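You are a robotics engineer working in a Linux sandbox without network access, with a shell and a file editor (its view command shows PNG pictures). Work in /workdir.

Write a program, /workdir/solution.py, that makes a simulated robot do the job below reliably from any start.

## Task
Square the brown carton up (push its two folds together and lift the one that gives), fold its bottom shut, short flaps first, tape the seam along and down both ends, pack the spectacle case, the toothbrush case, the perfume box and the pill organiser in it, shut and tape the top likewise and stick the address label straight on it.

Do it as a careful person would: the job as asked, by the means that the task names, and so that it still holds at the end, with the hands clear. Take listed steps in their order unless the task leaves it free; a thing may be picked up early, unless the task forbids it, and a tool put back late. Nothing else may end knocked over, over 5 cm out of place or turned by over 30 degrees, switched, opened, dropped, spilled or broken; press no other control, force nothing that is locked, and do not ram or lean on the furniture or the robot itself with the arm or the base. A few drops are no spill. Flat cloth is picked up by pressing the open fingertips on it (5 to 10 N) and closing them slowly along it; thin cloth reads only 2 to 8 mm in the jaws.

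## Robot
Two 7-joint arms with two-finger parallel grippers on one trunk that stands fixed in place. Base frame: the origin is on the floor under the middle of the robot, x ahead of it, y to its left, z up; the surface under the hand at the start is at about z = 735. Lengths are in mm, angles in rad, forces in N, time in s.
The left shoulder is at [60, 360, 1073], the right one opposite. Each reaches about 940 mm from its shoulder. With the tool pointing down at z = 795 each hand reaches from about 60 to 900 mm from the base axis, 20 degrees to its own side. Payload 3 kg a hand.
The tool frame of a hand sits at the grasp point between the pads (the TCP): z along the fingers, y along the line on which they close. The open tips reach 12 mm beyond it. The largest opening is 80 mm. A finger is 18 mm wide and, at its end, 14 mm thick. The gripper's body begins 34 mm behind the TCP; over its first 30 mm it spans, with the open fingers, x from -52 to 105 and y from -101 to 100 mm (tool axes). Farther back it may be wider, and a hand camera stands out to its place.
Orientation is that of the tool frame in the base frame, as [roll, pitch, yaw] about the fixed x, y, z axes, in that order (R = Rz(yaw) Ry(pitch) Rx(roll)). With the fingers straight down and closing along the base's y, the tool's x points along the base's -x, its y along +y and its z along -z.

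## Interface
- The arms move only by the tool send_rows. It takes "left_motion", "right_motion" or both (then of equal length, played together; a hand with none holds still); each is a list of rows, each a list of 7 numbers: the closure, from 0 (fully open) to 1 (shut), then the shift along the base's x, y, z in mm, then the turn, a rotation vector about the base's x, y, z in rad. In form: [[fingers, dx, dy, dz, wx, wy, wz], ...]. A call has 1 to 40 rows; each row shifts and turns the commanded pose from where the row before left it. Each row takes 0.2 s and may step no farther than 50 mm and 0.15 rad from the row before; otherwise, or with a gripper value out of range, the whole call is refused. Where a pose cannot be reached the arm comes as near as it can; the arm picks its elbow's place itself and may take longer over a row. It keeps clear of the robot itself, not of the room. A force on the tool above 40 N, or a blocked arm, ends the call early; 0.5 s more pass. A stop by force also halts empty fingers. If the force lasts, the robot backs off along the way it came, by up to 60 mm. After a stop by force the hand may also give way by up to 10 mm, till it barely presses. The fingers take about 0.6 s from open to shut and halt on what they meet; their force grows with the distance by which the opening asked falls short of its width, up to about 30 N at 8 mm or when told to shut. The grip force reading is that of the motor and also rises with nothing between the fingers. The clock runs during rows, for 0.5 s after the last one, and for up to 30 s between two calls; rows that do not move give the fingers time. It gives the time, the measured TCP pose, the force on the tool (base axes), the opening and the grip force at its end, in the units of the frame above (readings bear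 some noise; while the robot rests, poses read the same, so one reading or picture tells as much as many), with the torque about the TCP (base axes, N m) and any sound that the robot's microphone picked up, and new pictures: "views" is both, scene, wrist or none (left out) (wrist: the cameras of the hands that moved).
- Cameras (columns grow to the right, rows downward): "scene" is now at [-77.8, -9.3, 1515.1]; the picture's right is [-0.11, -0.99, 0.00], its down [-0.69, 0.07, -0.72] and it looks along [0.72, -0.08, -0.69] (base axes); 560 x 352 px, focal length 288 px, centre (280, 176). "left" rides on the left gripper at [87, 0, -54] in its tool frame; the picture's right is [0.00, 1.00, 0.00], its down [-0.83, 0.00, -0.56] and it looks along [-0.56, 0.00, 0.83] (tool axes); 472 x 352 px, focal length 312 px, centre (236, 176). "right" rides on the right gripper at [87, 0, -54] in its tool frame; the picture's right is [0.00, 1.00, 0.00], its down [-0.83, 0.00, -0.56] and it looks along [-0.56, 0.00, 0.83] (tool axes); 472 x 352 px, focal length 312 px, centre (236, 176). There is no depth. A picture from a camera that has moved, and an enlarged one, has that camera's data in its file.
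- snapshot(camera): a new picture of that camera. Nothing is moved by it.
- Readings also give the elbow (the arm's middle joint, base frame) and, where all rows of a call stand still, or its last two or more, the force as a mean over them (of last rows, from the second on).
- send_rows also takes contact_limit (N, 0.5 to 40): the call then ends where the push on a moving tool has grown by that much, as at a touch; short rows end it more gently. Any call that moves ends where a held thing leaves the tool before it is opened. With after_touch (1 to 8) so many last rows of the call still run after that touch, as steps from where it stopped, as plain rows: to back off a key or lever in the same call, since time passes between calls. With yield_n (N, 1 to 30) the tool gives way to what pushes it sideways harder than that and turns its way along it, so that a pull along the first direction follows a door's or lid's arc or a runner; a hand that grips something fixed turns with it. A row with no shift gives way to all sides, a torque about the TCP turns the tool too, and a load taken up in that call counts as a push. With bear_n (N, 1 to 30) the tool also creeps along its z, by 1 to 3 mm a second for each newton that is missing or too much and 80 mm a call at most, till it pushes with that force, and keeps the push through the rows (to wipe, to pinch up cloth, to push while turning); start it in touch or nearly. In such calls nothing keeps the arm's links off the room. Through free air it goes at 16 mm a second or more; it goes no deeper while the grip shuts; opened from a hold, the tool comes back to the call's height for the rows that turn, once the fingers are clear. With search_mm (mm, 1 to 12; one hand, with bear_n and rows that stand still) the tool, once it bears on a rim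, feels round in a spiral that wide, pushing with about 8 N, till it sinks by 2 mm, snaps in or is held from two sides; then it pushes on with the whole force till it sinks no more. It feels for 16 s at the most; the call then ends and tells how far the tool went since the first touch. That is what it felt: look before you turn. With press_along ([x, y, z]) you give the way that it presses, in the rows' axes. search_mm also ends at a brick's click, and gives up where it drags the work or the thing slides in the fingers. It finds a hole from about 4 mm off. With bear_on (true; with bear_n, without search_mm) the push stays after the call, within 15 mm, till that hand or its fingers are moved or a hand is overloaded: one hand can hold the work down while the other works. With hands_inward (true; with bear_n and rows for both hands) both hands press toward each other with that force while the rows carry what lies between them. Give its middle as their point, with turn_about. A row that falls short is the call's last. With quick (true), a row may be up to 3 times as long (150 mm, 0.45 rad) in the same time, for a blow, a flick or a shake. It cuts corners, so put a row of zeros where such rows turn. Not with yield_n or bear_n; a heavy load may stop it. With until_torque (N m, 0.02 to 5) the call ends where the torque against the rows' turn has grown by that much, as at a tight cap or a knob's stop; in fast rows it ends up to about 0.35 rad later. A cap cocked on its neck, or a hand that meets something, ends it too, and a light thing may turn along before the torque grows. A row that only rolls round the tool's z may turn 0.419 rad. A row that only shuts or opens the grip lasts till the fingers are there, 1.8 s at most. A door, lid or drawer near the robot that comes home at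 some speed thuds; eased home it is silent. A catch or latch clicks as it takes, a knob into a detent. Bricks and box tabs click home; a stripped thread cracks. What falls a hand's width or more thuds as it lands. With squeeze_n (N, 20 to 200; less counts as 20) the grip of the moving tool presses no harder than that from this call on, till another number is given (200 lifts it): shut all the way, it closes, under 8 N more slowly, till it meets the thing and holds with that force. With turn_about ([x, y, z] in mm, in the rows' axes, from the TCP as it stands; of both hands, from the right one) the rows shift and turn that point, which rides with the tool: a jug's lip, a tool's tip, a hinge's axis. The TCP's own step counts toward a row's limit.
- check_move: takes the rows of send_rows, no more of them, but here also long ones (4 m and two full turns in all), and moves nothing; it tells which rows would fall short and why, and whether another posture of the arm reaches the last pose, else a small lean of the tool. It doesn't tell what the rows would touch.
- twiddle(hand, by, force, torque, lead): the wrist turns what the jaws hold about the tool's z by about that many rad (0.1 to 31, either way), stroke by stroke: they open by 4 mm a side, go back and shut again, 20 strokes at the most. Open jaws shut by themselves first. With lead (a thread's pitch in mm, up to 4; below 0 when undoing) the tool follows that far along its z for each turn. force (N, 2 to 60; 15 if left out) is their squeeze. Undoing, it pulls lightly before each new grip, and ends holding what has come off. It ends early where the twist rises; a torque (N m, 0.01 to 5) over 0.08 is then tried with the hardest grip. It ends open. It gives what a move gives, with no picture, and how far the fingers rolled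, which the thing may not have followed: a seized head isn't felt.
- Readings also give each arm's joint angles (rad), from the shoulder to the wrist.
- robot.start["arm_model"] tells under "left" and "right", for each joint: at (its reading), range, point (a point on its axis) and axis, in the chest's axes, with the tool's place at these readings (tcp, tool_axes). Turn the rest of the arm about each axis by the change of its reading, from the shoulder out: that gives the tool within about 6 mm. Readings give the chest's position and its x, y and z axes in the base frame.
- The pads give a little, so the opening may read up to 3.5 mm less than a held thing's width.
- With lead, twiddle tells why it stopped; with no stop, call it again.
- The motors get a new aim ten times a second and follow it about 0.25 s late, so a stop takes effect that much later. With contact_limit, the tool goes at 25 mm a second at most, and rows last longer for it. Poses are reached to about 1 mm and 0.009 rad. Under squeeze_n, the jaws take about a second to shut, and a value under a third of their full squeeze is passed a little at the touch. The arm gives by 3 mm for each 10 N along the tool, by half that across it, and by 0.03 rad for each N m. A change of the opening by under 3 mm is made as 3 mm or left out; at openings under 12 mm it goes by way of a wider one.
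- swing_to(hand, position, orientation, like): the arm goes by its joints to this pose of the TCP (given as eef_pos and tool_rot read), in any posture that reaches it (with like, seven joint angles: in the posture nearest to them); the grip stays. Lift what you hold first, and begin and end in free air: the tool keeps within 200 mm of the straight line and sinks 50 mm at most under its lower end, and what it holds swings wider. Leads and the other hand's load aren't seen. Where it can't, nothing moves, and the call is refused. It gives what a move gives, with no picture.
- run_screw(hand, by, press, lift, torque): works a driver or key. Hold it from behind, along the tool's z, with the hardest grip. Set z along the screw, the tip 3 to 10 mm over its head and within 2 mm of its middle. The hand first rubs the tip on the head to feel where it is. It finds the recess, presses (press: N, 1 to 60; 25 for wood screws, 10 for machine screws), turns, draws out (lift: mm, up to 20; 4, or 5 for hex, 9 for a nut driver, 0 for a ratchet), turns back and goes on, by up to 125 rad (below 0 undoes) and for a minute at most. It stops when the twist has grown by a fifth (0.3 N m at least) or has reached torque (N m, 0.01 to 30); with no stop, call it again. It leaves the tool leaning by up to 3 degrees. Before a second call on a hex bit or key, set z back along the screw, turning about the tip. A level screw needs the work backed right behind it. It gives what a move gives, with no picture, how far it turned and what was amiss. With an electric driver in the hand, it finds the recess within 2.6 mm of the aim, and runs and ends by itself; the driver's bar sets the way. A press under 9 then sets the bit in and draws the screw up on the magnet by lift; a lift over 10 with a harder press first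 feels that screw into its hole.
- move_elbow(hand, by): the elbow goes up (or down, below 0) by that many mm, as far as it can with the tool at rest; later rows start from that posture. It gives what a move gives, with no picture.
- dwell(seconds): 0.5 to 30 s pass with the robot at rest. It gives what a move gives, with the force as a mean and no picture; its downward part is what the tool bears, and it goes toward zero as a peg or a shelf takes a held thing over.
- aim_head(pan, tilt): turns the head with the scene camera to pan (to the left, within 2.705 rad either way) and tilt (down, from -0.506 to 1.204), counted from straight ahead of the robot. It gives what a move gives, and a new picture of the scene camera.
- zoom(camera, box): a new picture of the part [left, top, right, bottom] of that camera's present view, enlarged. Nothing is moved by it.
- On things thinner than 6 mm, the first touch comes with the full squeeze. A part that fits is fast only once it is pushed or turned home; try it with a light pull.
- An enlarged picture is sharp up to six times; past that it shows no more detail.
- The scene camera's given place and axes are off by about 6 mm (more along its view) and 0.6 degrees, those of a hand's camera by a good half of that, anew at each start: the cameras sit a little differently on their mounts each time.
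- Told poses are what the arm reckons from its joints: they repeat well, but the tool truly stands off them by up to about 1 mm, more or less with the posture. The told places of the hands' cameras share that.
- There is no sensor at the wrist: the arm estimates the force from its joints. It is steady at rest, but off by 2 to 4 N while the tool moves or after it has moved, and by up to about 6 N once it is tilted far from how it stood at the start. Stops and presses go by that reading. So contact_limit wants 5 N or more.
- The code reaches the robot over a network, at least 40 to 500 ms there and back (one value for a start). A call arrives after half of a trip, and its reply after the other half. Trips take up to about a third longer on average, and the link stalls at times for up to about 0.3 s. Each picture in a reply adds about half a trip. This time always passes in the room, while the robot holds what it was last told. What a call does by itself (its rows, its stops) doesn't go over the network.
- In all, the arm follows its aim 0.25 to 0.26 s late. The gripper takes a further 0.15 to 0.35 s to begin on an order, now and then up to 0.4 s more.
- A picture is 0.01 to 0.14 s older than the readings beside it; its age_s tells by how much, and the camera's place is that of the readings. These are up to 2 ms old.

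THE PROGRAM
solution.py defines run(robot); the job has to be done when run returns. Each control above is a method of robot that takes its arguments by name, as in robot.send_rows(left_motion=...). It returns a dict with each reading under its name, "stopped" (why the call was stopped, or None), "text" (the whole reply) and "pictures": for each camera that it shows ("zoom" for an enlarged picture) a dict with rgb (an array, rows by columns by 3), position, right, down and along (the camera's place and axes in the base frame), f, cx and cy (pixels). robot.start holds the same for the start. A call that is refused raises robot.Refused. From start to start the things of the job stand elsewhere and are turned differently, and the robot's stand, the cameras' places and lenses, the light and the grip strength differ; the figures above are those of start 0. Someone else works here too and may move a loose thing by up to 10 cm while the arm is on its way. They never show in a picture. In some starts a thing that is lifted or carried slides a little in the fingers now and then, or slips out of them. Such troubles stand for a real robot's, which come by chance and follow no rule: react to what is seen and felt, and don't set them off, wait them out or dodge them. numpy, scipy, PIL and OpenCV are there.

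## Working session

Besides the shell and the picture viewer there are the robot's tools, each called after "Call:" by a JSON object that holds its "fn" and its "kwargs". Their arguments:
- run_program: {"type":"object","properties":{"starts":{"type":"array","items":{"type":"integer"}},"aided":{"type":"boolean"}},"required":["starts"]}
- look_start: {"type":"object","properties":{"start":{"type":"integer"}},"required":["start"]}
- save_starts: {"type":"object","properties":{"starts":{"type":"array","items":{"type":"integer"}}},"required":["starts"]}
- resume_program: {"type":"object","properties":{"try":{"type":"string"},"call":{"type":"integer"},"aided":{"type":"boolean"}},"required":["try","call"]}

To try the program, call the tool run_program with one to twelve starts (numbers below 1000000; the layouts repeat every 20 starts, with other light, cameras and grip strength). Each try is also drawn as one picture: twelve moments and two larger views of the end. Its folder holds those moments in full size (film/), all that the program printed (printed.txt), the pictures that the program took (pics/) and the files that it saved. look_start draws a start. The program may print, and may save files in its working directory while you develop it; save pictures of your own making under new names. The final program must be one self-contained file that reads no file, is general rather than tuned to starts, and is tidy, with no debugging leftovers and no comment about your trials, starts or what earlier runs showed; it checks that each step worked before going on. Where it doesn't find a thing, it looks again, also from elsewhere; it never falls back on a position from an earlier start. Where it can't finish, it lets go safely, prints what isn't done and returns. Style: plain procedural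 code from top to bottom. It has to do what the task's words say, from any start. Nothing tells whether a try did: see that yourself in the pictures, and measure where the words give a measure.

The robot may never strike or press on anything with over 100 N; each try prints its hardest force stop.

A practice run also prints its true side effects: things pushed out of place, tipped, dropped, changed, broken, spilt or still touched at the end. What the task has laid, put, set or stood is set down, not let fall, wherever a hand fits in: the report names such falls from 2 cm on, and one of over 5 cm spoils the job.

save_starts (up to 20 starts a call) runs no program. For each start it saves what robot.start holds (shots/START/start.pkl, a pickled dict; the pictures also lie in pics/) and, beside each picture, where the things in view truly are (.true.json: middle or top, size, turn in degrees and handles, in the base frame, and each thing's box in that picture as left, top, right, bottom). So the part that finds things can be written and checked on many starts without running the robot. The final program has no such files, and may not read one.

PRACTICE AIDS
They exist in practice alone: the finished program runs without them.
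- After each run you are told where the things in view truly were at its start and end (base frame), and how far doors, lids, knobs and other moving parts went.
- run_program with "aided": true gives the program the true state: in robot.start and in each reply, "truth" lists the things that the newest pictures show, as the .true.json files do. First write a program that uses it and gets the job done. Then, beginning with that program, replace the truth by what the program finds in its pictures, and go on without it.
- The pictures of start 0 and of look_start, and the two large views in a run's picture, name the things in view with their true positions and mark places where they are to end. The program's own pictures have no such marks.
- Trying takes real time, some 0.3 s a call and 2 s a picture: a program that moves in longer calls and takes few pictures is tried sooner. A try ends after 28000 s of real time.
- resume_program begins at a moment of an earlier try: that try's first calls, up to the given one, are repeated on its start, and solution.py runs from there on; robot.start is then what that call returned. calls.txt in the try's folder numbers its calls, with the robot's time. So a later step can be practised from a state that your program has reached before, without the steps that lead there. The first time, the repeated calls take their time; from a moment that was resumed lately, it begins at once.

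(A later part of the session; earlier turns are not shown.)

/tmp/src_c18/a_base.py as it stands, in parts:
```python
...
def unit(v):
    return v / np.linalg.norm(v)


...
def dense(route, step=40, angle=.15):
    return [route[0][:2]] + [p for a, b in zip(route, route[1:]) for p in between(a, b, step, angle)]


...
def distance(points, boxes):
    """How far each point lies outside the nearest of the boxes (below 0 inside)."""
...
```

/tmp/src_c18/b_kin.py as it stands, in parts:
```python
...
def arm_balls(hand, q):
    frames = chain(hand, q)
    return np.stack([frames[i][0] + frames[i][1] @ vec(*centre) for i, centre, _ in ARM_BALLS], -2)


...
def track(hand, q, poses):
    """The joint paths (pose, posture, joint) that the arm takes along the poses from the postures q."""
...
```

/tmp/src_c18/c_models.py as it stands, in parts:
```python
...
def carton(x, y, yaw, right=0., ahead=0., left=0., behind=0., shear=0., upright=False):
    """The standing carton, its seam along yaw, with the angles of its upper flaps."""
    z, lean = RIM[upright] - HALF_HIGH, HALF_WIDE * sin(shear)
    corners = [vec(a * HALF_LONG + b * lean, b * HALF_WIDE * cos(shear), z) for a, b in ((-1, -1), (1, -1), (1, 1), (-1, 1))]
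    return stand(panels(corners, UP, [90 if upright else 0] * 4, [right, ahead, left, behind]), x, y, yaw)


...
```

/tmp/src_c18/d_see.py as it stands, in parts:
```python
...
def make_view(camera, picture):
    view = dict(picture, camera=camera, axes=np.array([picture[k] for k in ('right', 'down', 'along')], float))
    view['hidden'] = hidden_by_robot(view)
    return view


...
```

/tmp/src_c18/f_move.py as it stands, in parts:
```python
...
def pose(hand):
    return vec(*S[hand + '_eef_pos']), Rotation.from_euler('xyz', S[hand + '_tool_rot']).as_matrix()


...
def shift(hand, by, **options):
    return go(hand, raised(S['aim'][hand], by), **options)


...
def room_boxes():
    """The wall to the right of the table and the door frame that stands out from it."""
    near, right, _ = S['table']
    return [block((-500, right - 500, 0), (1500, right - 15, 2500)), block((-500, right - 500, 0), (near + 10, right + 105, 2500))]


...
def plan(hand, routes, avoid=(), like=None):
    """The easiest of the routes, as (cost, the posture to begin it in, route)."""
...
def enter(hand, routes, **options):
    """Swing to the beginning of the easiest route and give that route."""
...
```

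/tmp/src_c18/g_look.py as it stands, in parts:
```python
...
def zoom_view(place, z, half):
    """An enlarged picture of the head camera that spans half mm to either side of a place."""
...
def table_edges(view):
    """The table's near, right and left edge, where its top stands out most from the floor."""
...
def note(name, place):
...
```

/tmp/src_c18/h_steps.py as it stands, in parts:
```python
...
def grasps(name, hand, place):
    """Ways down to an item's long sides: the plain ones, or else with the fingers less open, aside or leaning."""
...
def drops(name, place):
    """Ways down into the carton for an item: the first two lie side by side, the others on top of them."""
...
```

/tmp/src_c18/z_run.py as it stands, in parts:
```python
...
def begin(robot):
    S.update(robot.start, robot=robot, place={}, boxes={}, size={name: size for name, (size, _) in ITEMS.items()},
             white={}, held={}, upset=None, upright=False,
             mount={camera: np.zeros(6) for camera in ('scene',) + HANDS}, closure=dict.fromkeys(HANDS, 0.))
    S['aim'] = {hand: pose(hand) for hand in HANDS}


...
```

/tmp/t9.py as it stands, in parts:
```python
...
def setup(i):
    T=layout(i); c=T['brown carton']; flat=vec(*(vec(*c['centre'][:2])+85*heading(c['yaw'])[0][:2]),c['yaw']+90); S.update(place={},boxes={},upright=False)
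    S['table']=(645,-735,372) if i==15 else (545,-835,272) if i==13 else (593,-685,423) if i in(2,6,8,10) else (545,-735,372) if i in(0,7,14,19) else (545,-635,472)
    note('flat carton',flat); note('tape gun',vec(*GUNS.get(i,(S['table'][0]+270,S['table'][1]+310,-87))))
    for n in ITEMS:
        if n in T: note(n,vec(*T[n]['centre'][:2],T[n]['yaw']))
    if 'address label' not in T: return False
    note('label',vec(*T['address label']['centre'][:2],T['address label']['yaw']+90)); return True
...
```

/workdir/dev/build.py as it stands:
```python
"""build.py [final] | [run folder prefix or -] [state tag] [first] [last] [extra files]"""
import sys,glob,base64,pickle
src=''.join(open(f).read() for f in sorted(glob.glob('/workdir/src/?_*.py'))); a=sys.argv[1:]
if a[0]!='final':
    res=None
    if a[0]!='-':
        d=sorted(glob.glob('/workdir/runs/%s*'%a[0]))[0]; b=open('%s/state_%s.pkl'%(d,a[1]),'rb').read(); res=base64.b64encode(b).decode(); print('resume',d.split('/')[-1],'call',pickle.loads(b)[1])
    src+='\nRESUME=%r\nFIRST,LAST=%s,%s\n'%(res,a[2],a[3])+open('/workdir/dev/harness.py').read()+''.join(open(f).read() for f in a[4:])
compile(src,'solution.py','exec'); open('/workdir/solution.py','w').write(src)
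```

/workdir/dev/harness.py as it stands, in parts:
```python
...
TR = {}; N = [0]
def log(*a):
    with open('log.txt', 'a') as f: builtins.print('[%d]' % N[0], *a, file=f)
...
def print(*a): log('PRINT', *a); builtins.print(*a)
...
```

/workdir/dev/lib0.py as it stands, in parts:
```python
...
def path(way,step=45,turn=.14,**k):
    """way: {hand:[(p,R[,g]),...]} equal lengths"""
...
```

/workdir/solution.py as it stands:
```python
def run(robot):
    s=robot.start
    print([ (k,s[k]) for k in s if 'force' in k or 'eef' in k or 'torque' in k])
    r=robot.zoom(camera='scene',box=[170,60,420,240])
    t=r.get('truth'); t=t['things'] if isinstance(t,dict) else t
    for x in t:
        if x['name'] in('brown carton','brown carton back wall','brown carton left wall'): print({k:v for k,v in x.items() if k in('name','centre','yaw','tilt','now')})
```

Call:
{"fn": "resume_program", "kwargs": {"try": "148_start146", "call": 53, "aided": true}}

```text
start 146: the program ran to its end; ended at 71 s after 1 calls; force stops 0; side effects: lp carton right is still touched; lp carton left is still touched; lp carton front bottom is still touched; picture: runs/150_start146/film.png
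truly, at the start (base frame, mm): brown carton middle [702.0, -13.0, 737.0], turned -76.0 degrees; spectacle case middle [710.0, 220.0, 752.0], turned -112.0 degrees; brown carton inside top [658.0, -24.0, 823.0], turned -76.0 degrees; toothbrush case middle [742.0, -467.0, 748.0], turned -99.0 degrees; perfume box middle [781.0, 355.0, 753.0], turned -163.0 degrees; pill organiser middle [658.0, -460.0, 746.0], turned 71.0 degrees; address label middle [888.0, 249.0, 810.0], turned -80.0 degrees; brown carton back bottom flap middle [652.0, -200.0, 747.0], turned to 0.0 degrees (shut 90.0, open 0.0); brown carton back wall middle [743.0, -178.0, 747.0], turned to 178.0 degrees (shut 90.0, open 0.0); brown carton back top flap middle [834.0, -155.0, 747.0], turned to 0.0 degrees (shut 90.0, open 0.0); brown carton left bottom flap middle [606.0, -1.0, 744.0], turned to 0.0 degrees (shut 90.0, open 0.0); brown carton front bottom flap middle [611.0, -36.0, 737.0], turned to 0.0 degrees (shut 90.0, open 0.0); brown carton left wall middle [693.0, 21.0, 744.0], turned to 2.0 degrees (shut 90.0, open 0.0); red tape gun middle [915.0, -475.0, 764.0], turned -95.0 degrees; brown carton left top flap middle [780.0, 43.0, 744.0], turned to 0.0 degrees (shut 90.0, open 0.0)
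truly, at the end (base frame, mm): brown carton middle [593.0, 33.0, 1035.0], turned -100.0 degrees; spectacle case middle [710.0, 220.0, 752.0], turned -112.0 degrees; toothbrush case middle [742.0, -467.0, 748.0], turned -99.0 degrees; perfume box middle [781.0, 355.0, 753.0], turned -163.0 degrees; pill organiser middle [658.0, -460.0, 746.0], turned 71.0 degrees; brown carton left wall middle [622.0, 70.0, 891.0], turned to 91.7 degrees (shut 90.0, open 0.0); brown carton left bottom flap middle [710.0, 69.0, 909.0], turned to -0.0 degrees (shut 90.0, open 0.0); brown carton right wall middle [589.0, -115.0, 1047.0], turned to 91.7 degrees (shut 90.0, open 0.0); brown carton right bottom flap middle [677.0, -115.0, 1065.0], turned to 0.0 degrees (shut 90.0, open 0.0); brown carton back wall middle [619.0, -77.0, 903.0], turned to 88.3 degrees (shut 90.0, open 0.0); brown carton back bottom flap middle [711.0, -78.0, 922.0], turned to -0.0 degrees (shut 90.0, open 0.0); brown carton front bottom flap middle [685.0, 32.0, 1054.0], turned to 0.0 degrees (shut 90.0, open 0.0); brown carton left top flap middle [534.0, 71.0, 873.0], turned to 0.0 degrees (shut 90.0, open 0.0); brown carton right top flap middle [501.0, -114.0, 1029.0], turned to 0.1 degrees (shut 90.0, open 0.0); brown carton back top flap middle [527.0, -76.0, 885.0], turned to 0.7 degrees (shut 90.0, open 0.0); brown carton front top flap middle [501.0, 33.0, 1016.0], turned to 1.4 degrees (shut 90.0, open 0.0)
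truly, parts that move: brown carton back bottom flap turns from 90 (shut) to 0 (open) degrees: 0 at the start, 0 to 0 on the way, -0 at the end; brown carton back wall turns from 90 (shut) to 0 (open) degrees: 178 at the start, 88.3 to 178 on the way, 88.3 at the end; brown carton back top flap turns from 90 (shut) to 0 (open) degrees: 0 at the start, 0 to 0.7 on the way, 0.7 at the end; brown carton left bottom flap turns from 90 (shut) to 0 (open) degrees: 0 at the start, 0 to 0 on the way, -0 at the end; brown carton front bottom flap turns from 90 (shut) to 0 (open) degrees: 0 at the start, 0 to 0 on the way, 0 at the end; brown carton left wall turns from 90 (shut) to 0 (open) degrees: 2 at the start, 2 to 91.7 on the way, 91.7 at the end; brown carton left top flap turns from 90 (shut) to 0 (open) degrees: 0 at the start, 0 to 0 on the way, 0 at the end; brown carton right wall turns from 90 (shut) to 0 (open) degrees: 89.1 at the start, 89.1 to 91.7 on the way, 91.7 at the end
[('left_eef_pos', [652.0, 118.8, 962.4]), ('left_contact_force', [-2.9, 0.7, 2.0]), ('left_ft_torque', [0.52, 0.33, 0.3]), ('left_grasp_force', 1.9), ('right_eef_pos', [651.1, -182.4, 962.8]), ('right_contact_force', [-2.3, -2.3, -3.5]), ('right_ft_torque', [0.27, -0.04, -0.42]), ('right_grasp_force', 0.0)]
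{'name': 'brown carton', 'centre': [593.0, 33.0, 1035.0], 'yaw': -100.0, 'tilt': 138}
{'name': 'brown carton left wall', 'centre': [622.0, 70.0, 891.0], 'now': 91.7}
{'name': 'brown carton back wall', 'centre': [619.0, -77.0, 903.0], 'now': 88.3}
```

```bash
cd /workdir && sed -n 330,641p src/h_steps.py
```

```text
    if q is None:
        raise RuntimeError('the carton stands out of reach')
    swing('left', track('left', q, dense([at(True, 0), at(True, 35), at(False, 35), at(False, 0), above]))[-1, 0])
    go('left', at(False, 30), at(False, 4), step=20)
    bear_down('left', 18)
    S['beside'] = False


# ---------------------------------------------------------------- taping

def at_gun(place, height, closure, grasp='taping', roll=None):
    """The right hand's waypoint over the tape gun, rolled about the handle where it would not reach upright."""
    seat, facing = GRASPS[grasp]
    roll = gun_roll(place, grasp) if roll is None else roll
    frame = turn(UP, place[2]) @ turn(vec(1, 0, 0), roll * -np.sign(sin(place[2])))
    return stand(seat + UP * (GUN_HEIGHT + roll / 5), *place) + height * frame[:, 2], frame @ facing, closure


def gun_roll(place, grasp='taping'):
    return next((roll for roll in range(0, 40, 4) if in_reach('right', at_gun(place, 0, 0., grasp, roll))), 40)


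def pulling_places(place):
    """The places by which the tape gun is pulled nearer, till the upright hand reaches it."""
    places = [place]
    while gun_roll(places[-1] + vec(8, 0, 0) * (len(places) > 1)):
        places.append(places[-1] - vec(8, 0, 0))
    return places


def pulling_route(place, grasp):
    """The way of the grasped tape gun over the table: a little nearer from afar, else to where the upright hand reaches it."""
    change = pulling_places(S.get('home', place))[-1] - place
    change = vec(-90, 0, 0) if grasp == 'far' else vec(*change[:2], wrap(change[2], 360))
    return [at_gun(stage, 0, 1., grasp) for stage in np.linspace(place, place + change, int(np.linalg.norm(change) / 8) + 2)]


def gun_routes(place):
    """Choose the first grasp that suits the way the tape gun lies and needs little roll. Gives the way down and on from there."""
    choices = {None: ('taping', 'pulling', 'far'), 'standing': ('roll',)}.get(S['upset'], ('butt', 'pulling'))
    grasp = S['grasp'] = min(choices, key=lambda grasp: max(gun_roll(place, grasp), 20))
    heights = (170, 70, max(S['lift'], 0) - 6) if S['upset'] and grasp != 'roll' else (170, 50, 0)
    route = [at_gun(place, height, 0. if grasp == 'roll' else .38, grasp) for height in heights]
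    if grasp == 'roll':
        route += [(route[2][0] + vec(-30, 0, 60), route[2][1], 1.)]
    elif grasp == 'butt':
        route += hanging_route(place, 1)[1:]
    elif S['upset'] or gun_roll(place):
        route += pulling_route(place, grasp)[1:]
    return {'right': [route]}


def hub():
    """The pixels that the red hub of the tape roll fills in the right hand's picture."""
    red = mask(hand_view('right'), 'red')[:240].astype(np.uint8)
    outlines = cv2.findContours(cv2.morphologyEx(red, cv2.MORPH_OPEN, np.ones((7, 7), np.uint8)), cv2.RETR_EXTERNAL, cv2.CHAIN_APPROX_SIMPLE)[0]
    filled = np.zeros_like(red)
    if outlines:
        cv2.fillConvexPoly(filled, cv2.convexHull(max(outlines, key=cv2.contourArea)), 1)
    return filled > 0


def gun_slipped():
    now = hub()
    return (now ^ S['hub']).sum() > .1 * (now | S['hub']).sum()


def grasp_gun():
    """Grasp the tape gun; at its butt only lightly, so that it can swing. Gives the way it has to go before it can be used."""
    route = approach('tape gun', gun_routes)['right']
    S.setdefault('home', S['place']['tape gun'])
    if go('right', *route[1:3], step=5, contact_limit=9):
        go('right', route[0], step=25)
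        for name in ITEMS:
            if name in S['boxes'] and hand_for(name) == 'right':
                locate(name, 'right')
                clear_away(name, hand_balls(*route[2]))
        raise RuntimeError('something was in the way of the fingers')
    if abs(grip('right', 1., squeeze_n=20 if S['grasp'] == 'butt' else 200) - (56 if S['grasp'] == 'roll' else 26)) > 10:
        raise RuntimeError('the fingers missed the tape gun')
    S['hub'], S['held']['right'] = hub(), route[2][:2]
    return route[3:]


def release_gun():
    """Let the tape gun go and look how it lies."""
    del S['held']['right']
    for closure in [0.] if S['grasp'] == 'roll' else [.62, .38]:
        grip('right', closure, squeeze_n=200)
    if S['upset']:
        shift('right', -70 * S['aim']['right'][1][:, 2], step=8)
    shift('right', (110 if S['upset'] else 170) * UP)
    note('tape gun', pulling_places(S['home'])[-1])
    return locate('tape gun', 'right')


def take_gun():
    """Lift the tape gun in an upright grasp, for which it may first have to be laid flat or pulled nearer."""
    for _ in range(6):
        if 'home' in S:
            measure_carton(SHUT)
            locate('tape gun')
        way = grasp_gun()
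        if not way:
            shift('right', 10 * UP, step=3)
            return shift('right', 80 * UP, step=15)
        goal = pulling_places(S['home'])[-1]
        go('right', *way, step=12 if S['grasp'] == 'butt' else 5, angle=.04)
        if S['grasp'] == 'butt':
            go('right', *enter('right', [hanging_route(goal, -1 if S['upset'] == 'overturned' else 1)[::-1]]), step=8)
        elif S['grasp'] == 'roll':
            go('right', *enter('right', [tipping_route(goal)]), step=5, contact_limit=10)
        release_gun()
    raise RuntimeError('the tape gun cannot be taken up')


def lay_gun_down():
    """Lay the tape gun where it was first taken; the table levels it if it has tipped in the fingers."""
    if 'right' not in S['held']:
        take_gun()
    heights = (200, 130, 0) if gun_slipped() else (90, 30, 0)
    go('right', enter('right', [[at_gun(S['home'], height, 1.) for height in heights]])[1], step=15)
    go('right', at_gun(S['home'], -3, 1.), step=3, contact_limit=14)
    change = release_gun() - S['home']
    if np.linalg.norm(change[:2]) > 20 or abs(wrap(change[2], 360)) > 12 or S['upset']:
        raise RuntimeError('the tape gun does not lie where it should')


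def put_gun_back():
    if 'home' in S:
        lay_gun_down()
        del S['home']
        rest('right')


def press_roller(start, toward, give):
    """Press the roller on the card, from start on, till the arm gives by so many mm. Gives the shift that this took."""
    def lag():
        (aim, wanted), (p, R) = S['aim']['right'], pose('right')
        return (aim - p + (wanted - R) @ facing.T @ (ROLLER - seat)) @ toward

    seat, facing = GRASPS['taping']
    go('right', start, step=5, angle=.06)
    free = lag()
    for _ in range(6):
        missing = give - (lag() - free)
        if missing < .7:
            break
        shift('right', toward * min(missing, give), step=3)
    return S['aim']['right'][0] - start[0]


def roll_strip():
    """Roll the tape gun over the seam and both ends while the left hand keeps the flaps down."""
    def roll(name, by, step):
        go('right', *[raised(way, by) for way in parts[name]], step=step, angle=.06)

    bear_down('left', 18)
    take_gun()
    upright, place = S['upright'], S['place']['carton']
    parts, u = taping_routes(place, upright), heading(place[2])[0]
    enter('right', [[way for ways in parts.values() for way in ways]], like=TAPING_POSTURE)
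    bear_down('left', 18)
    if gun_slipped() or go('right', *parts['come'], step=5, contact_limit=14) or gun_slipped():
        go('right', parts['come'][0], step=20)
        lay_gun_down()
        raise RuntimeError('the tape gun does not sit in the fingers as it should')
    roll('first end', press_roller(parts['first end'][0], u, 6), 4)
    roll('first edge', 0, 5)
    down = press_roller(parts['seam'][0], -UP, 4)
    roll('seam', down, 8)
    if not S['beside']:
        lift_off('left', 45 * UP)
        go('left', hold(place, upright, True, 35), hold(place, upright, True, 3), step=25)
        S['beside'] = True
    bear_down('left', 18)
    roll('rest of seam', down, 12)
    roll('second edge', 0, 6)
    roll('second end', press_roller(parts['second end'][0], -u, 6), 5)
    roll('leave', 0, 25)


def contrast(view, line):
    """How much redder the card is on the seam's line than beside it, at these (distances along it, heights)."""
    at = carton_axes(S['place']['carton'], S['upright'])[2]
    across = np.arange(-60, 61, 2)
    points = np.array([[at(a, b, h) for b in across] for a, h in line])
    colours = sample(cv2.GaussianBlur(view['rgb'], (0, 0), 1), project(view, points)[0])
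    redness = np.log((colours[..., 0] + 3) / (colours[..., 2] + 3))
    return np.median(redness[:, abs(across) < 15], 1) - np.median(redness[:, abs(across) > 33], 1)


def seam_contrast():
    return contrast(zoom_view(S['place']['carton'], TABLE + RIM[S['upright']], 220), [(a, 3) for a in range(-110, 111, 10)])


def taped():
    """Whether there is tape, which is redder than the card, all along the seam and well down both ends."""
    u, w, at = carton_axes(S['place']['carton'], S['upright'])
    contrasts = [seam_contrast()]
    for hand, end in zip(HANDS, (1, -1)):
        enter(hand, [[(at(a * end, 0, h), tool(w * lean - UP, u * end), 0.)]
                     for a, h, lean in ((220, 130, 0), (200, 90, 0), (170, 60, 0), (190, 80, .45))])
        contrasts.append(contrast(hand_view(hand), [(end * (HALF_LONG + CARD), h) for h in range(-15, -46, -10)]))
        rest(hand)
    return np.concatenate(contrasts).min() > .1


def tape():
    """Tape the flaps that the left hand holds shut, once more if the strip has gaps."""
    for _ in range(3):
        attempt(roll_strip, hands=['right'], tries=4)
        lift_off('left', 70 * UP + 40 * heading(S['place']['carton'][2])[1])
        try:
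            attempt(put_gun_back, hands=['right'])
        except RuntimeError as trouble:
            print('Leaving the tape gun for later, because', trouble)
            let_go('right')
        rest('left')
        place, flaps = measure_carton(SHUT)
        if flaps.min() < 78:
            break
        if taped():
            return
        hold_seam(place)
    raise RuntimeError('the tape does not hold')


# ---------------------------------------------------------------- packing

def packing_site():
    """Where the carton can be turned over and spread open within the left arm's reach, and leaves room above the items."""
    def gap(by):
        return min(room(hands, boxes, by) + 8, room(body, palms, by), 4 * (752 - np.linalg.norm((wish + by - SHOULDER['left'])[:2])))

    near, right, left = S['table']
    wish = vec(max(675, near + 55), min((left + right) / 2 + 110, -10), 59)
    routes = [route for hand in HANDS for route in (turning_route(hand, S['place']['carton'], wish)[-4:], spreading_route(hand, wish, True))]
    hands, body = np.vstack([swept(route) for route in routes]), specks(carton(*wish, *SPREAD, upright=True))
    boxes = things('carton')
    palms = boxes + [stand([block((-52, -107, 55), (52, 107, 200))], *S['place'][name])[0] for name in ITEMS if name in S['boxes']]
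    return roomiest(wish, np.arange(0, max(near + 55 - wish[0], -30) - 1, -10), range(-70, 121, 10), gap)


def turn_over():
    """Turn the carton onto its taped bottom between both hands, unless it stands so already."""
    place, _ = measure_carton(OPEN if S['upright'] else SHUT)
    if S['upright'] or np.median(seam_contrast()) < .4:
        S['upright'] = True
        return measure_carton(OPEN)
    glance()
    goal = S['site'] = packing_site()
    routes = {hand: turning_route(hand, place, goal) for hand in HANDS}
    for hand, route in routes.items():
        enter(hand, [route])
    confirm(SHUT)
    for first, last, step, angle in ((1, 2, 20, .14), (2, 3, 4, .14), (3, 5, 8, .04), (5, -4, 45, .14), (-4, -3, 10, .14),
                                     (-3, -2, 3, .14), (-2, -1, 3, .14), (-1, None, 30, .14)):
        S['held'] = dict.fromkeys(HANDS * (first in (3, 5, -4, -3)))
        move({hand: route[first:last] for hand, route in routes.items()}, step, angle)
    S['upright'], S['place']['carton'] = True, goal
    S['boxes']['carton'] = carton(*goal, upright=True)
    rest()
    measure_carton(OPEN)


def spread():
    """Bend the long flaps outward, so that the hands can reach into the carton."""
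    place, _ = measure_carton(OPEN)
    routes = {hand: enter(hand, [route, other_way(route)]) for hand in HANDS for route in [spreading_route(hand, place, True)]}
    confirm(OPEN)
    move(routes, 12)
    S['boxes']['carton'] = carton(*place, *SPREAD, upright=True)
    rest()
    if measure_carton(SPREAD)[1][::2].max() > -50:
        raise RuntimeError('the long flaps do not stay out')


def drops(name, place):
    """Ways down into the carton for an item: the first two lie side by side, the others on top of them."""
    index = list(ITEMS).index(name)
    lane, lean = (38, -40)[index % 2], (15, 12)[index // 2]
    depth = (42 + (HALF_WIDE - abs(lane)) * sin(lean)) / cos(lean)
    u, w, at = carton_axes(place, True)
    ends = [tip_at(at(0, lane, -depth) - 10 * side, w * np.sign(lane) * sin(lean) - UP * cos(lean), side, 1.) for side in (u, -u)]
    return [[raised(end, 200 * UP), end] for end in ends]


def lies_inside(name, place):
    """Whether a hand's camera sees the item in the carton."""
    hand = hand_for(name)
    enter(hand, drops(name, place))
    view = hand_view(hand)
    rest(hand)
    mouth = brick(*place, (2 * HALF_LONG, 2 * HALF_WIDE, RIM[True]))
    scale = project(view, mouth[0].mean(0))[1] / view['f']
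    return (mask(view, name) & (silhouette(view, mouth) > 0)).sum() * scale ** 2 > .2 * np.prod(S['size'][name][:2])


def pack(name):
    place, _ = drag(S['site'], SPREAD, 25)
    if name not in S['boxes']:
        if lies_inside(name, place):
            return
        locate(name)
    hand, _ = take(name)
    shift(hand, 170 * UP)
    set_down(hand, enter(hand, drops(name, place))[1])
    if not lies_inside(name, place):
        raise RuntimeError('the %s is not in the carton' % name)
```

```bash
cd /workdir && cat src/b_kin.py | sed -n 20,119p; cut -c1-100 runs/148_start137/calls.txt | sed -n '255,306p' | tr '\n' ';'
```

```text
    j, k = (axis + 1) % 3, (axis + 2) % 3
    matrix[..., axis, axis] = 1
    matrix[..., j, j] = matrix[..., k, k] = np.cos(angles)
    matrix[..., k, j] = np.sin(angles)
    matrix[..., j, k] = -np.sin(angles)
    return matrix


def chain(hand, q):
    """The frames of the seven joints and of the tool, for any array of postures."""
    q = q * SENSE[hand]
    p, R, frames = SHOULDER[hand], np.eye(3), []
    for i in range(7):
        p = p + R @ LINKS[i]
        R = R @ about(1 if i % 2 else 2, q[..., i])
        frames.append((p + 0 * R[..., 0], R))
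    return frames + [(p + 207 * R[..., 2], R)]


def arm_balls(hand, q):
    frames = chain(hand, q)
    return np.stack([frames[i][0] + frames[i][1] @ vec(*centre) for i, centre, _ in ARM_BALLS], -2)


def hand_balls(p, R, closure=0.):
    """Rows of centre and radius that fill a hand with its fingers."""
    half = 40 * (1 - closure)
    fingers = [(0, side * (half + r - 1), z, r) for side in (1, -1) for z, r in ((5, 8), (-9, 10), (-24, 13))]
    balls = np.vstack([fingers, HAND_BALLS])
    return np.c_[p + balls[:, :3] @ R.T, balls[:, 3]]


def swept(route):
    """The balls of a hand all along a route."""
    return np.vstack([hand_balls(*route[0])] + [hand_balls(p, R, *b[2:]) for a, b in zip(route, route[1:]) for p, R in between(a, b, 12, .12)])


def specks(boxes):
    """Balls of no size all over the boxes."""
    shares = np.mgrid[0:1:9j, 0:1:3j, 0:1:3j].reshape(3, -1).T
    return np.vstack([np.c_[box[0] + shares @ (box[[4, 2, 1]] - box[0]), 0 * shares[:, 0]] for box in boxes])


def room(balls, boxes, by=0.):
    """The least gap between the boxes and the balls, shifted by so much; it is exact up to 30 mm."""
    low = balls[balls[:, 2] - balls[:, 3] < np.max(boxes, axis=(0, 1))[2] + 30]
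    return (distance(low[:, :3] + by, boxes) - low[:, 3]).min(initial=30)


def postures(hand, p, R, n=120):
    """All postures that reach a pose, for n angles of the last joint."""
    q7 = np.tile(np.linspace(-np.pi, np.pi, n, endpoint=False), 4)
    wrist_over, shoulder = np.repeat([0, 0, 1, 1], n), np.repeat([1, -1, 1, -1], n)
    R6 = R @ about(2, -q7)
    wrist = p - 207 * R[:, 2] + 88 * R6[..., 0] - SHOULDER[hand]
    a, b = 316 * 384 - 82.5 ** 2, 82.5 * 700
    with np.errstate(invalid='ignore', divide='ignore'):
        q4 = np.arctan2(b, a) + np.arccos(((wrist ** 2).sum(1) - 2 * 82.5 ** 2 - 316 ** 2 - 384 ** 2) / 2 / np.hypot(a, b))
        u = about(1, -q4) @ vec(82.5, 0, 316) + LINKS[4]
        w = np.einsum('nji,nj->ni', R6, wrist)
        q5 = np.arcsin(-w[:, 1] / u[:, 0])
    q5 = np.where(wrist_over, np.pi - q5, q5)
    q6 = np.arctan2(u[:, 0] * np.cos(q5), u[:, 2]) - np.arctan2(w[:, 0], w[:, 2])
    z = R6 @ about(1, -q6) @ about(2, -q5) @ about(1, -q4)
    q1 = np.arctan2(shoulder * z[:, 1, 2], shoulder * z[:, 0, 2])
    q2 = shoulder * np.arccos(np.clip(z[:, 2, 2], -1, 1))
    q3 = np.arctan2(shoulder * z[:, 2, 1], -shoulder * z[:, 2, 0])
    q = np.stack([q1, q2, q3, q4, q5, q6, q7], 1) * SENSE[hand]
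    q = wrap(q[np.isfinite(q).all(1)] - LIMITS.mean(1), 2 * np.pi) + LIMITS.mean(1)
    return q[((q > LIMITS[:, 0]) & (q < LIMITS[:, 1])).all(1)]


def in_reach(hand, waypoint):
    """Whether the arm gets there without stretching out straight."""
    return (postures(hand, *waypoint[:2])[:, 3] > .75).any()


def within_reach(hand, waypoint, spare=20):
    """The waypoint, drawn toward the shoulder till the arm reaches it with so much to spare."""
    inward = unit((SHOULDER[hand] - waypoint[0]) * vec(1, 1, 0))
    return raised(waypoint, inward * next((by for by in range(0, 300, 8) if in_reach(hand, raised(waypoint, inward * (by - spare)))), 300))


def track(hand, q, poses):
    """The joint paths (pose, posture, joint) that the arm takes along the poses from the postures q."""
    q, path = np.atleast_2d(q), []
    for p, R in poses:
        for _ in range(3):
            frames = chain(hand, q)
            tip, facing = frames[-1]
            axes = np.stack([frames[i][1][..., 1 if i % 2 else 2] * SENSE[hand][i] for i in range(7)], 1)
            arms = tip[:, None] - np.stack([frames[i][0] for i in range(7)], 1)
            J = np.concatenate([np.cross(axes, arms) / 1000, axes], 2)
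            error = np.concatenate([(p - tip) / 1000, Rotation.from_matrix(R @ facing.transpose(0, 2, 1)).as_rotvec()], 1)
            change = J @ np.linalg.solve(J.transpose(0, 2, 1) @ J + 1e-4 * np.eye(6), error[..., None])
            q = q + np.clip(change[..., 0], -.3, .3)
        path.append(q)


255 511.8 s send_rows;256 512.0 s zoom;257 512.3 s snapshot;258 518.3 s send_rows;259 520.6 s send_rows;260 522.3 s send_rows;261 523.8 s send_rows;262 525.5 s swing_to;263 527.2 s swing_to;264 528.8 s swing_to;265 530.5 s swing_to;266 531.4 s send_rows;267 539.0 s send_rows;268 542.1 s send_rows;269 543.2 s send_rows;270 545.7 s send_rows;271 546.8 s swing_to;272 548.2 s send_rows;273 548.4 s snapshot;274 551.7 s swing_to;275 552.0 s zoom;276 554.1 s swing_to;277 555.6 s send_rows;278 556.9 s send_rows;279 558.8 s swing_to;280 559.0 s zoom;281 559.4 s zoom;282 561.5 s zoom;283 561.9 s zoom;284 562.4 s zoom;285 564.5 s swing_to;286 565.4 s send_rows;287 566.4 s send_rows;288 568.2 s swing_to;289 568.4 s zoom;290 568.8 s zoom;291 570.7 s zoom;292 571.1 s zoom;293 571.5 s zoom;294 573.8 s swing_to;295 574.7 s send_rows;296 575.6 s send_rows;297 577.4 s swing_to;298 577.6 s zoom;299 578.1 s zoom;300 579.9 s zoom;301 580.3 s zoom;302 580.7 s zoom;303 583.1 s swing_to;304 584.1 s send_rows;305 585.0 s send_rows;306 586.8 s swing_to;
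```

View /workdir/runs/148_start137/film.png

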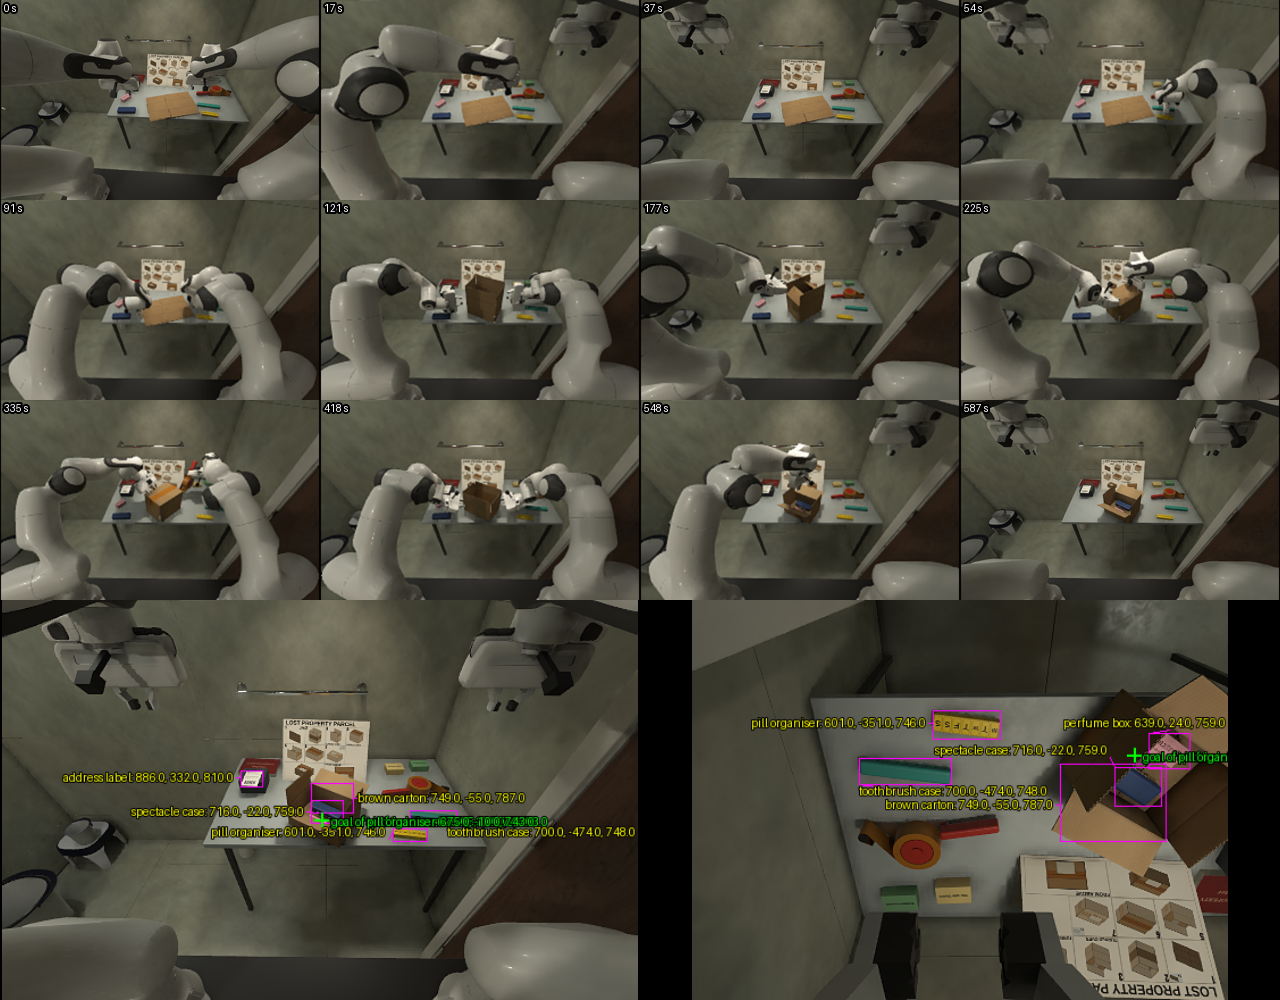

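```bash
cd /workdir && cat dev/fake.py dev/off.sh | head -60; sed -n 1,19p src/b_kin.py; cat dev/lay.py | head -20
```

```text
"""offline kinematic stand-in: python3 dev/fake.py script [Cx Cy psi]"""
import sys,builtins,os,numpy as np
from scipy.spatial.transform import Rotation as Rot
class Fake:
    class Refused(Exception): pass
    def __init__(s,M,truth=None,q=None):
        s.M=M; s.q=q or {h:M['REST'].copy() for h in('left','right')}; s.cmd={h:M['chain'](h,s.q[h])[-1] for h in s.q}; s.g={h:0. for h in s.q}; s.truth=truth; s.t=0; s.n=0; s.start=s.state(); s.warn=[]
    def state(s,stop=None):
        r={'time_s':round(s.t,1),'stopped':stop,'text':'','truth':s.truth}
        P=dict(rgb=np.zeros((352,560,3),np.uint8),position=np.array([-78,0,1515.]),right=np.array([0,-1,0.]),down=np.array([-.69,0,-.72]),along=np.array([.72,0,-.69]),f=288,cx=280,cy=176)
        r['pictures']={k:P for k in('scene','left','right','zoom')}
        for h in s.q:
            p,R=s.M['chain'](h,s.q[h])[-1]
            r.update({h+'_eef_pos':p,h+'_tool_rot':Rot.from_matrix(R).as_euler('xyz'),h+'_contact_force':[0,0,0],h+'_ft_torque':[0,0,0],h+'_width':80*(1-s.g[h]),h+'_grasp_force':0,h+'_joint angles':list(s.q[h])})
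        return r
    def send_rows(s,left_motion=None,right_motion=None,**k):
        s.n+=1; M=s.M; T={}
        for h,rows in(('left',left_motion),('right',right_motion)):
            if not rows: continue
            P=[]
            for r in rows:
                p,R=s.cmd[h]; s.cmd[h]=(p+r[1:4],Rot.from_rotvec(r[4:]).as_matrix()@R); P.append(s.cmd[h]); s.g[h]=r[0]
            Q=M['track'](h,s.q[h],P)[:,0]; s.q[h]=Q[-1]; T[h]=Q
            miss=np.linalg.norm(M['chain'](h,Q)[-1][0]-np.array([p for p,R in P]),axis=1).max()
            m=np.minimum(Q-M['LIM'][:,0],M['LIM'][:,1]-Q).min(0); m[3]=min(m[3],Q[:,3].min()-.4)
            y=M['ymin'](Q).min() if h=='right' else 0
            if miss>2 or m.min()<.12 or y<M['WALL'][0]: s.say('call %d %s miss %.0f joint %d margin %.2f ymin %d'%(s.n,h,miss,m.argmin()+1,m.min(),y))
            n=len(rows)
        s.t+=.2*n+.5
        B={h:M['balls'](h,T[h] if h in T else s.q[h][None]) for h in s.q}
        d=np.linalg.norm(B['left'][:,:,None]-B['right'][:,None],axis=-1)-M['RAD'][:,None]-M['RAD']
        if d.min()<15: s.say('call %d arms %.0f balls %s'%(s.n,d.min(),np.unravel_index(d.argmin(),d.shape)[1:]))
        return s.state()
    def say(s,t): s.warn.append(t); builtins.print('  !!',t)
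    def swing_to(s,hand,position,orientation,like):
        s.n+=1; s.t+=3; s.q[hand]=np.array(like); s.cmd[hand]=s.M['chain'](hand,s.q[hand])[-1]; return s.state()
    def __getattr__(s,name):
        def f(**k): s.n+=1; return s.state()
        return f
if __name__=='__main__':
    src=''.join(open('/workdir/dev/'+f).read() for f in('lib0.py','lib1.py'))+''.join(open(f).read() for f in sys.argv[1].split(','))
    M={}; exec(src,M); M['print']=lambda *a:builtins.print(*a) if 'plan' in str(a[0]) else None
    x,y,psi=map(float,sys.argv[2:5]); os.chdir('/tmp')
    T=[dict(name='brown carton',centre=[x,y,871],yaw=psi,tilt=90),dict(name='brown carton inside',top=[x,y,916])]
    if len(sys.argv)>5:
        import json,glob; T=json.load(open(glob.glob('/workdir/shots/14/**/*scene.true.json',recursive=True)[0])); T=T['things'] if isinstance(T,dict) else T
        T=[t for t in T if 'carton' not in t['name']]+[dict(name='brown carton',centre=[x-86.75*np.sin(np.radians(psi)),y+86.75*np.cos(np.radians(psi)),787],yaw=psi,tilt=90)]
    M['run'](Fake(M,T))
#!/bin/bash
/workdir/dev/lg.sh 'OFF' | sed 's/ F .*//; s/.*OFF . \[//; s/\]//' | awk '/===/{printf "\n%s ",$2;n=0;next}{if(++n<='${1:-6}')printf "| %d %d %d @%d ",$1,$2,$3,$4}'; echo
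# ---------------------------------------------------------------- the arms' kinematics

LIMITS = np.array([[-2.862, 2.862], [-1.727, 1.727], [-2.862, 2.862], [.105, 3.036],
                   [-2.862, 2.862], [-.575, 3.124], [-3.647, 2.076]])
SHOULDER = {'left': vec(60, 360, 1073), 'right': vec(60, -360, 1073)}
SENSE = {'left': vec(-1, 1, -1, 1, -1, 1, -1), 'right': np.ones(7)}
LINKS = np.array([[0, 0, 0], [0, 0, 0], [0, 0, 316], [82.5, 0, 0], [-82.5, 0, 384], [0, 0, 0], [-88, 0, 0]])
REST = vec(0, -.5, 0, 1.9, 0, 1.74, 0)
# Balls that fill an arm, as (link, centre, radius), and a hand without its fingers, as (centre, radius).
ARM_BALLS = [(2, (0, 0, 0), 58), (2, (0, 0, -100), 62), (3, (0, 68, 0), 50), (3, (0, -68, 0), 50),
             (3, (-82.5, 0, 80), 60), (4, (0, 0, -200), 62), (4, (0, 0, 0), 58), (4, (0, 85, 0), 48),
             (4, (0, -85, 0), 48), (6, (0, 0, -35), 50), (6, (0, 0, 60), 50)]
ARM_RADII = np.array([ball[2] for ball in ARM_BALLS])
HAND_BALLS = np.array([(0, y, z, r) for y in (-80, -54, -27, 0, 27, 54, 80) for z, r in ((-56, 23), (-80, 27))]
                      + [(-37, 0, -60, 15), (-37, 0, -80, 15), (55, 0, -68, 16), (86, 0, -62, 19)])


def about(axis, angles):
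    matrix = np.zeros(np.shape(angles) + (3, 3))
import json,glob,numpy as np
def layout(i):
    T={}
    for f in sorted(glob.glob('/workdir/shots/%d/**/*.true.json'%i,recursive=True)):
        t=json.load(open(f)); t=t['things'] if isinstance(t,dict) else t
        for x in t: T[x['name']]=x
    if 'brown carton' not in T:
        w=T['brown carton inside']; a=np.radians(w['yaw']+90); T['brown carton']=dict(centre=[w['top'][0]+45*np.cos(a),w['top'][1]+45*np.sin(a),737],yaw=w['yaw'])
    return T
```

```bash
cd /workdir && cat > dev/sim.py <<'EOF'
"""offline kinematic stand-in for the present sources: M=load(); setup(M,...)"""
import glob,json,numpy as np
from PIL import Image
from scipy.spatial.transform import Rotation as Rot
np.set_printoptions(precision=2,suppress=True,linewidth=200)
def load():
    M={}; exec(''.join(open(f).read() for f in sorted(glob.glob('/workdir/src/?_*.py'))),M); return M
class Fake:
    class Refused(Exception): pass
    def __init__(s,M):
        s.M=M; s.q={h:M['REST'].copy() for h in('left','right')}; s.cmd={h:M['chain'](h,s.q[h])[-1] for h in s.q}; s.g={h:0. for h in s.q}; s.start=s.state(); s.log=[]
    def state(s):
        r={'time_s':0,'stopped':None,'text':''}
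        for h in s.q:
            p,R=s.M['chain'](h,s.q[h])[-1]
            r.update({h+'_eef_pos':p,h+'_tool_rot':Rot.from_matrix(R).as_euler('xyz'),h+'_contact_force':[0,0,0],h+'_width':max(30,80*(1-s.g[h])),h+'_joint angles':list(s.q[h])})
        return r
    def send_rows(s,left_motion=None,right_motion=None,**k):
        for h,rows in(('left',left_motion),('right',right_motion)):
            if not rows: continue
            P=[]
            for r in rows:
                p,R=s.cmd[h]; s.cmd[h]=(p+r[1:4],Rot.from_rotvec(r[4:]).as_matrix()@R); P.append(s.cmd[h]); s.g[h]=r[0]
            s.q[h]=s.M['track'](h,s.q[h],P)[-1,0]
        return s.state()
    def swing_to(s,hand,position,orientation,like):
        s.log.append(np.array(like)); s.q[hand]=np.array(like); s.cmd[hand]=s.M['chain'](hand,s.q[hand])[-1]; return s.state()
def picture(f):
    j=json.load(open(f[:-4]+'.json')); return j,np.array(Image.open(f).convert('RGB'))
EOF
cat runs/148_start137/pics/00[1-9]*scene.json | head -30; ls runs/148_start137/pics | head
```

```text
{"position": [-75.6, -0.1, 1518.4], "right": [-0.0004, -1.0, 0.0], "down": [-0.6606, 0.0002, -0.7507], "along": [0.7507, -0.0003, -0.6606], "f": 222.0, "cx": 280.0, "cy": 176.0, "age_s": 0.105}{"position": [-75.6, -0.1, 1518.4], "right": [-0.0004, -1.0, 0.0], "down": [-0.6606, 0.0003, -0.7507], "along": [0.7507, -0.0003, -0.6606], "f": 222.0, "cx": 280.0, "cy": 176.0, "age_s": 0.12}000_left.json
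000_left.png
000_right.json
000_right.png
000_scene.json
000_scene.png
003_scene.json
003_scene.png
004_scene.json
004_scene.png
```

```bash
cd /workdir && cat > /tmp/t1.py <<'EOF'
import sys; sys.path.insert(0,'dev')
from sim import *
M=load(); globals().update({k:v for k,v in M.items() if k not in('picture',)})
begin(Fake(M))
j,rgb=picture('runs/148_start137/pics/003_scene.png')
S['head']=make_view('scene',dict(j,rgb=rgb)); S['table']=table_edges(S['head']); print(S['table'])
note('toothbrush case',vec(700,-474,-98)); note('pill organiser',vec(601,-351,-98)); note('label',vec(886,332,-2)); note('tape gun',vec(840,-330,-81))
S['upright']=True; S['place']['carton']=vec(675,-10,59); S['boxes']['carton']=carton(675,-10,59,*SPREAD,upright=True)
rs=grasps('toothbrush case','right',S['place']['toothbrush case'])['right']
print(len(rs))
for r in rs:
    c,q,_=plan('right',[r]); g=distance(arm_balls('right',track('right',q,dense(r))),room_boxes())-ARM_RADII
    print(c,q,r[1][1][:,0],r[1][1][:,2],g.min((0,1)))
    g=distance(arm_balls('right',np.linspace(REST,q,9)),room_boxes())-ARM_RADII; print(g.min(1))
try: enter('right',rs)
except RuntimeError as e: print(e)
print(S['robot'].log)
EOF
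python3 /tmp/t1.py
```

```text
(np.float64(536.0), np.float64(-644.0), np.float64(464.0))
2
2.1987700403789066 [ 0.78  1.07 -1.21  1.74  1.09  1.18 -2.2 ] [-0.14 -0.99  0.  ] [ 0.  0. -1.] [310.52 246.55 312.02 233.55 257.04 190.56  97.35 191.78  24.28 117.16 117.16]
[ 46.    11.96  -6.3  -14.14 -15.47  -9.96  -3.43   6.39  24.28]
2.001377952357132 [ 0.78  1.07 -1.21  1.74  1.09  1.18  0.94] [0.14 0.99 0.  ] [ 0.  0. -1.] [310.52 246.55 312.02 233.55 257.04 190.56  97.35 191.78  24.28 117.16 117.16]
[ 46.    11.96  -6.3  -14.14 -15.47  -9.96  -3.43   6.39  24.28]
[array([ 0.  , -0.29,  0.  ,  1.36,  0.  ,  2.07,  0.  ]), array([ 0.78,  1.07, -1.21,  1.74,  1.09,  1.18,  0.94])]
```

```bash
cd /workdir && cat > /tmp/sweep.py <<'EOF'
import sys; sys.path.insert(0,'dev')
from sim import *
from multiprocessing import Pool
M=load(); globals().update({k:v for k,v in M.items() if k not in('picture','__name__')})
gaps=[]
def mw(hand,path): gaps.append((distance(arm_balls(hand, path), room_boxes()) - ARM_RADII).min())
M['mind_wall']=mw
def one(a):
    near,right,x,y,yaw=a
    begin(Fake(M)); S['table']=(near,right,right+1100); gaps.clear()
    n='toothbrush case'; note(n,vec(x,y,yaw)); note('label',vec(886,332,-2))
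    S['upright']=True; place=S['place']['carton']=vec(max(675,near+55),min(right+660,-10),59); S['boxes']['carton']=carton(*place,*SPREAD,upright=True)
    try:
        r=enter('right',grasps(n,'right',S['place'][n])['right']); go('right',r[1]); S['held']['right']=r[1][:2]; del S['boxes'][n]; shift('right',225*UP)
        a=min(gaps); gaps.clear()
        enter('right',drops(n,place))
        return '%4d/%-4d'%(a,min(gaps))
    except Exception as e: return '%9s'%str(e)[:8]
if __name__=='__main__':
  with Pool(8) as P:
    for near,right in ((536,-644),(620,-644),(560,-744)):
      for yaw in (-98,-45):
        print(near,right,yaw)
        ys=[right+d for d in (90,130,170,210,250,290)]
        for x in range(near+30,830,60):
            print(x,*P.map(one,[(near,right,x,y,yaw) for y in ys]))
EOF
nproc; time OMP_NUM_THREADS=1 python3 /tmp/sweep.py
cat > /tmp/tw.py <<'EOF'

_move2 = move
def move(routes, *a, **k):
    r = _move2(routes, *a, **k)
    if len(routes) == 2 and 'carton' not in S['boxes'] and S['aim']['right'][0][2] > TABLE + 30:
        try:
            zoom_view(S['place']['flat carton'], 850, 400)
            c = lambda n: vec(*TR['brown carton ' + n]['centre'])
            seen = [w for w in ('left', 'back', 'right') if all('brown carton %s %s' % (w, p) in S['seen'] for p in ('wall', 'bottom flap'))]
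            d = c(seen[0] + ' bottom flap') - c(seen[0] + ' wall')
            mid = (c('left wall') + c('right wall')) / 2 if 'right' in seen and 'left' in seen else np.full(3, np.nan)
            tips = [pose(h)[0] + pose(h)[1] @ vec(-9, 0, 12) for h in HANDS]
            log('TW roll %.0f' % np.degrees(np.arctan2(d[2], -d @ np.cross(unit((tips[0] - tips[1]) * vec(1, 1, 0)), UP))), 'off', mid - sum(tips) / 2, 'open', TR['brown carton left wall']['now'], 'F %.1f' % (S['left_contact_force'][1] - S['right_contact_force'][1]))
        except Exception as e: log('TW ?', repr(e))
    return r
EOF
python3 dev/build.py - - 0 2 /tmp/tw.py
```

```text
2
536 -644 -98
566  -30/33    -17/59     17/17     23/8      28/31     47/66  
626  -36/35     -4/11     14/33     23/26     30/36     47/67  
686  -27/48     -6/4       4/34     21/33     29/55     47/68  
746  -17/35      0/44     12/50     25/50     34/56     47/69  
806  -28/46     -4/50     10/50     24/55     39/56     47/70  
536 -644 -45
566  -30/36    -17/60     17/91     22/84     28/37     46/65  
626  -38/-10    -6/20     14/32     23/28     30/44     46/68  
686  -27/42     -7/12      2/42     21/41     29/54     46/70  
746  -15/37      0/43     12/53     24/57     33/58     46/71  
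806  -27/49     -1/44     13/44     27/45     37/59     45/72  
620 -644 -98
650  -53/-24   -17/61     12/27     22/29     30/38     47/67  
710  -55/13    -41/3      -1/25     17/35     28/40     47/68  
770  -50/37    -31/-9    -24/17      6/37     25/55     47/69  
620 -644 -45
650  -42/17    -17/60     12/89     23/32     30/45     46/69  
710  -58/6     -27/2      -4/33     18/37     28/48     46/71  
770  -50/37    -30/-9    -30/24      4/43     25/51     46/72  
560 -744 -98
590  -30/40    -17/56     18/17     31/29     41/51     70/82  
650  -25/24      4/30     29/34     31/35     35/49     70/82  
710  -17/55      0/12     25/34     28/38     42/57     76/89  
770   20/33     28/41     42/48     55/65     77/88    103/123 
560 -744 -45
590  -30/40    -17/59     18/86     33/37     37/57     72/88  
650  -25/0       9/29     31/41     27/39     37/57     66/86  
710  -17/54     -1/21     27/42     30/46     39/62     73/94  
770   21/35     27/41     41/51     55/69     77/93    103/120 
real	0m16.385s
user	0m30.900s
sys	0m0.222s
```

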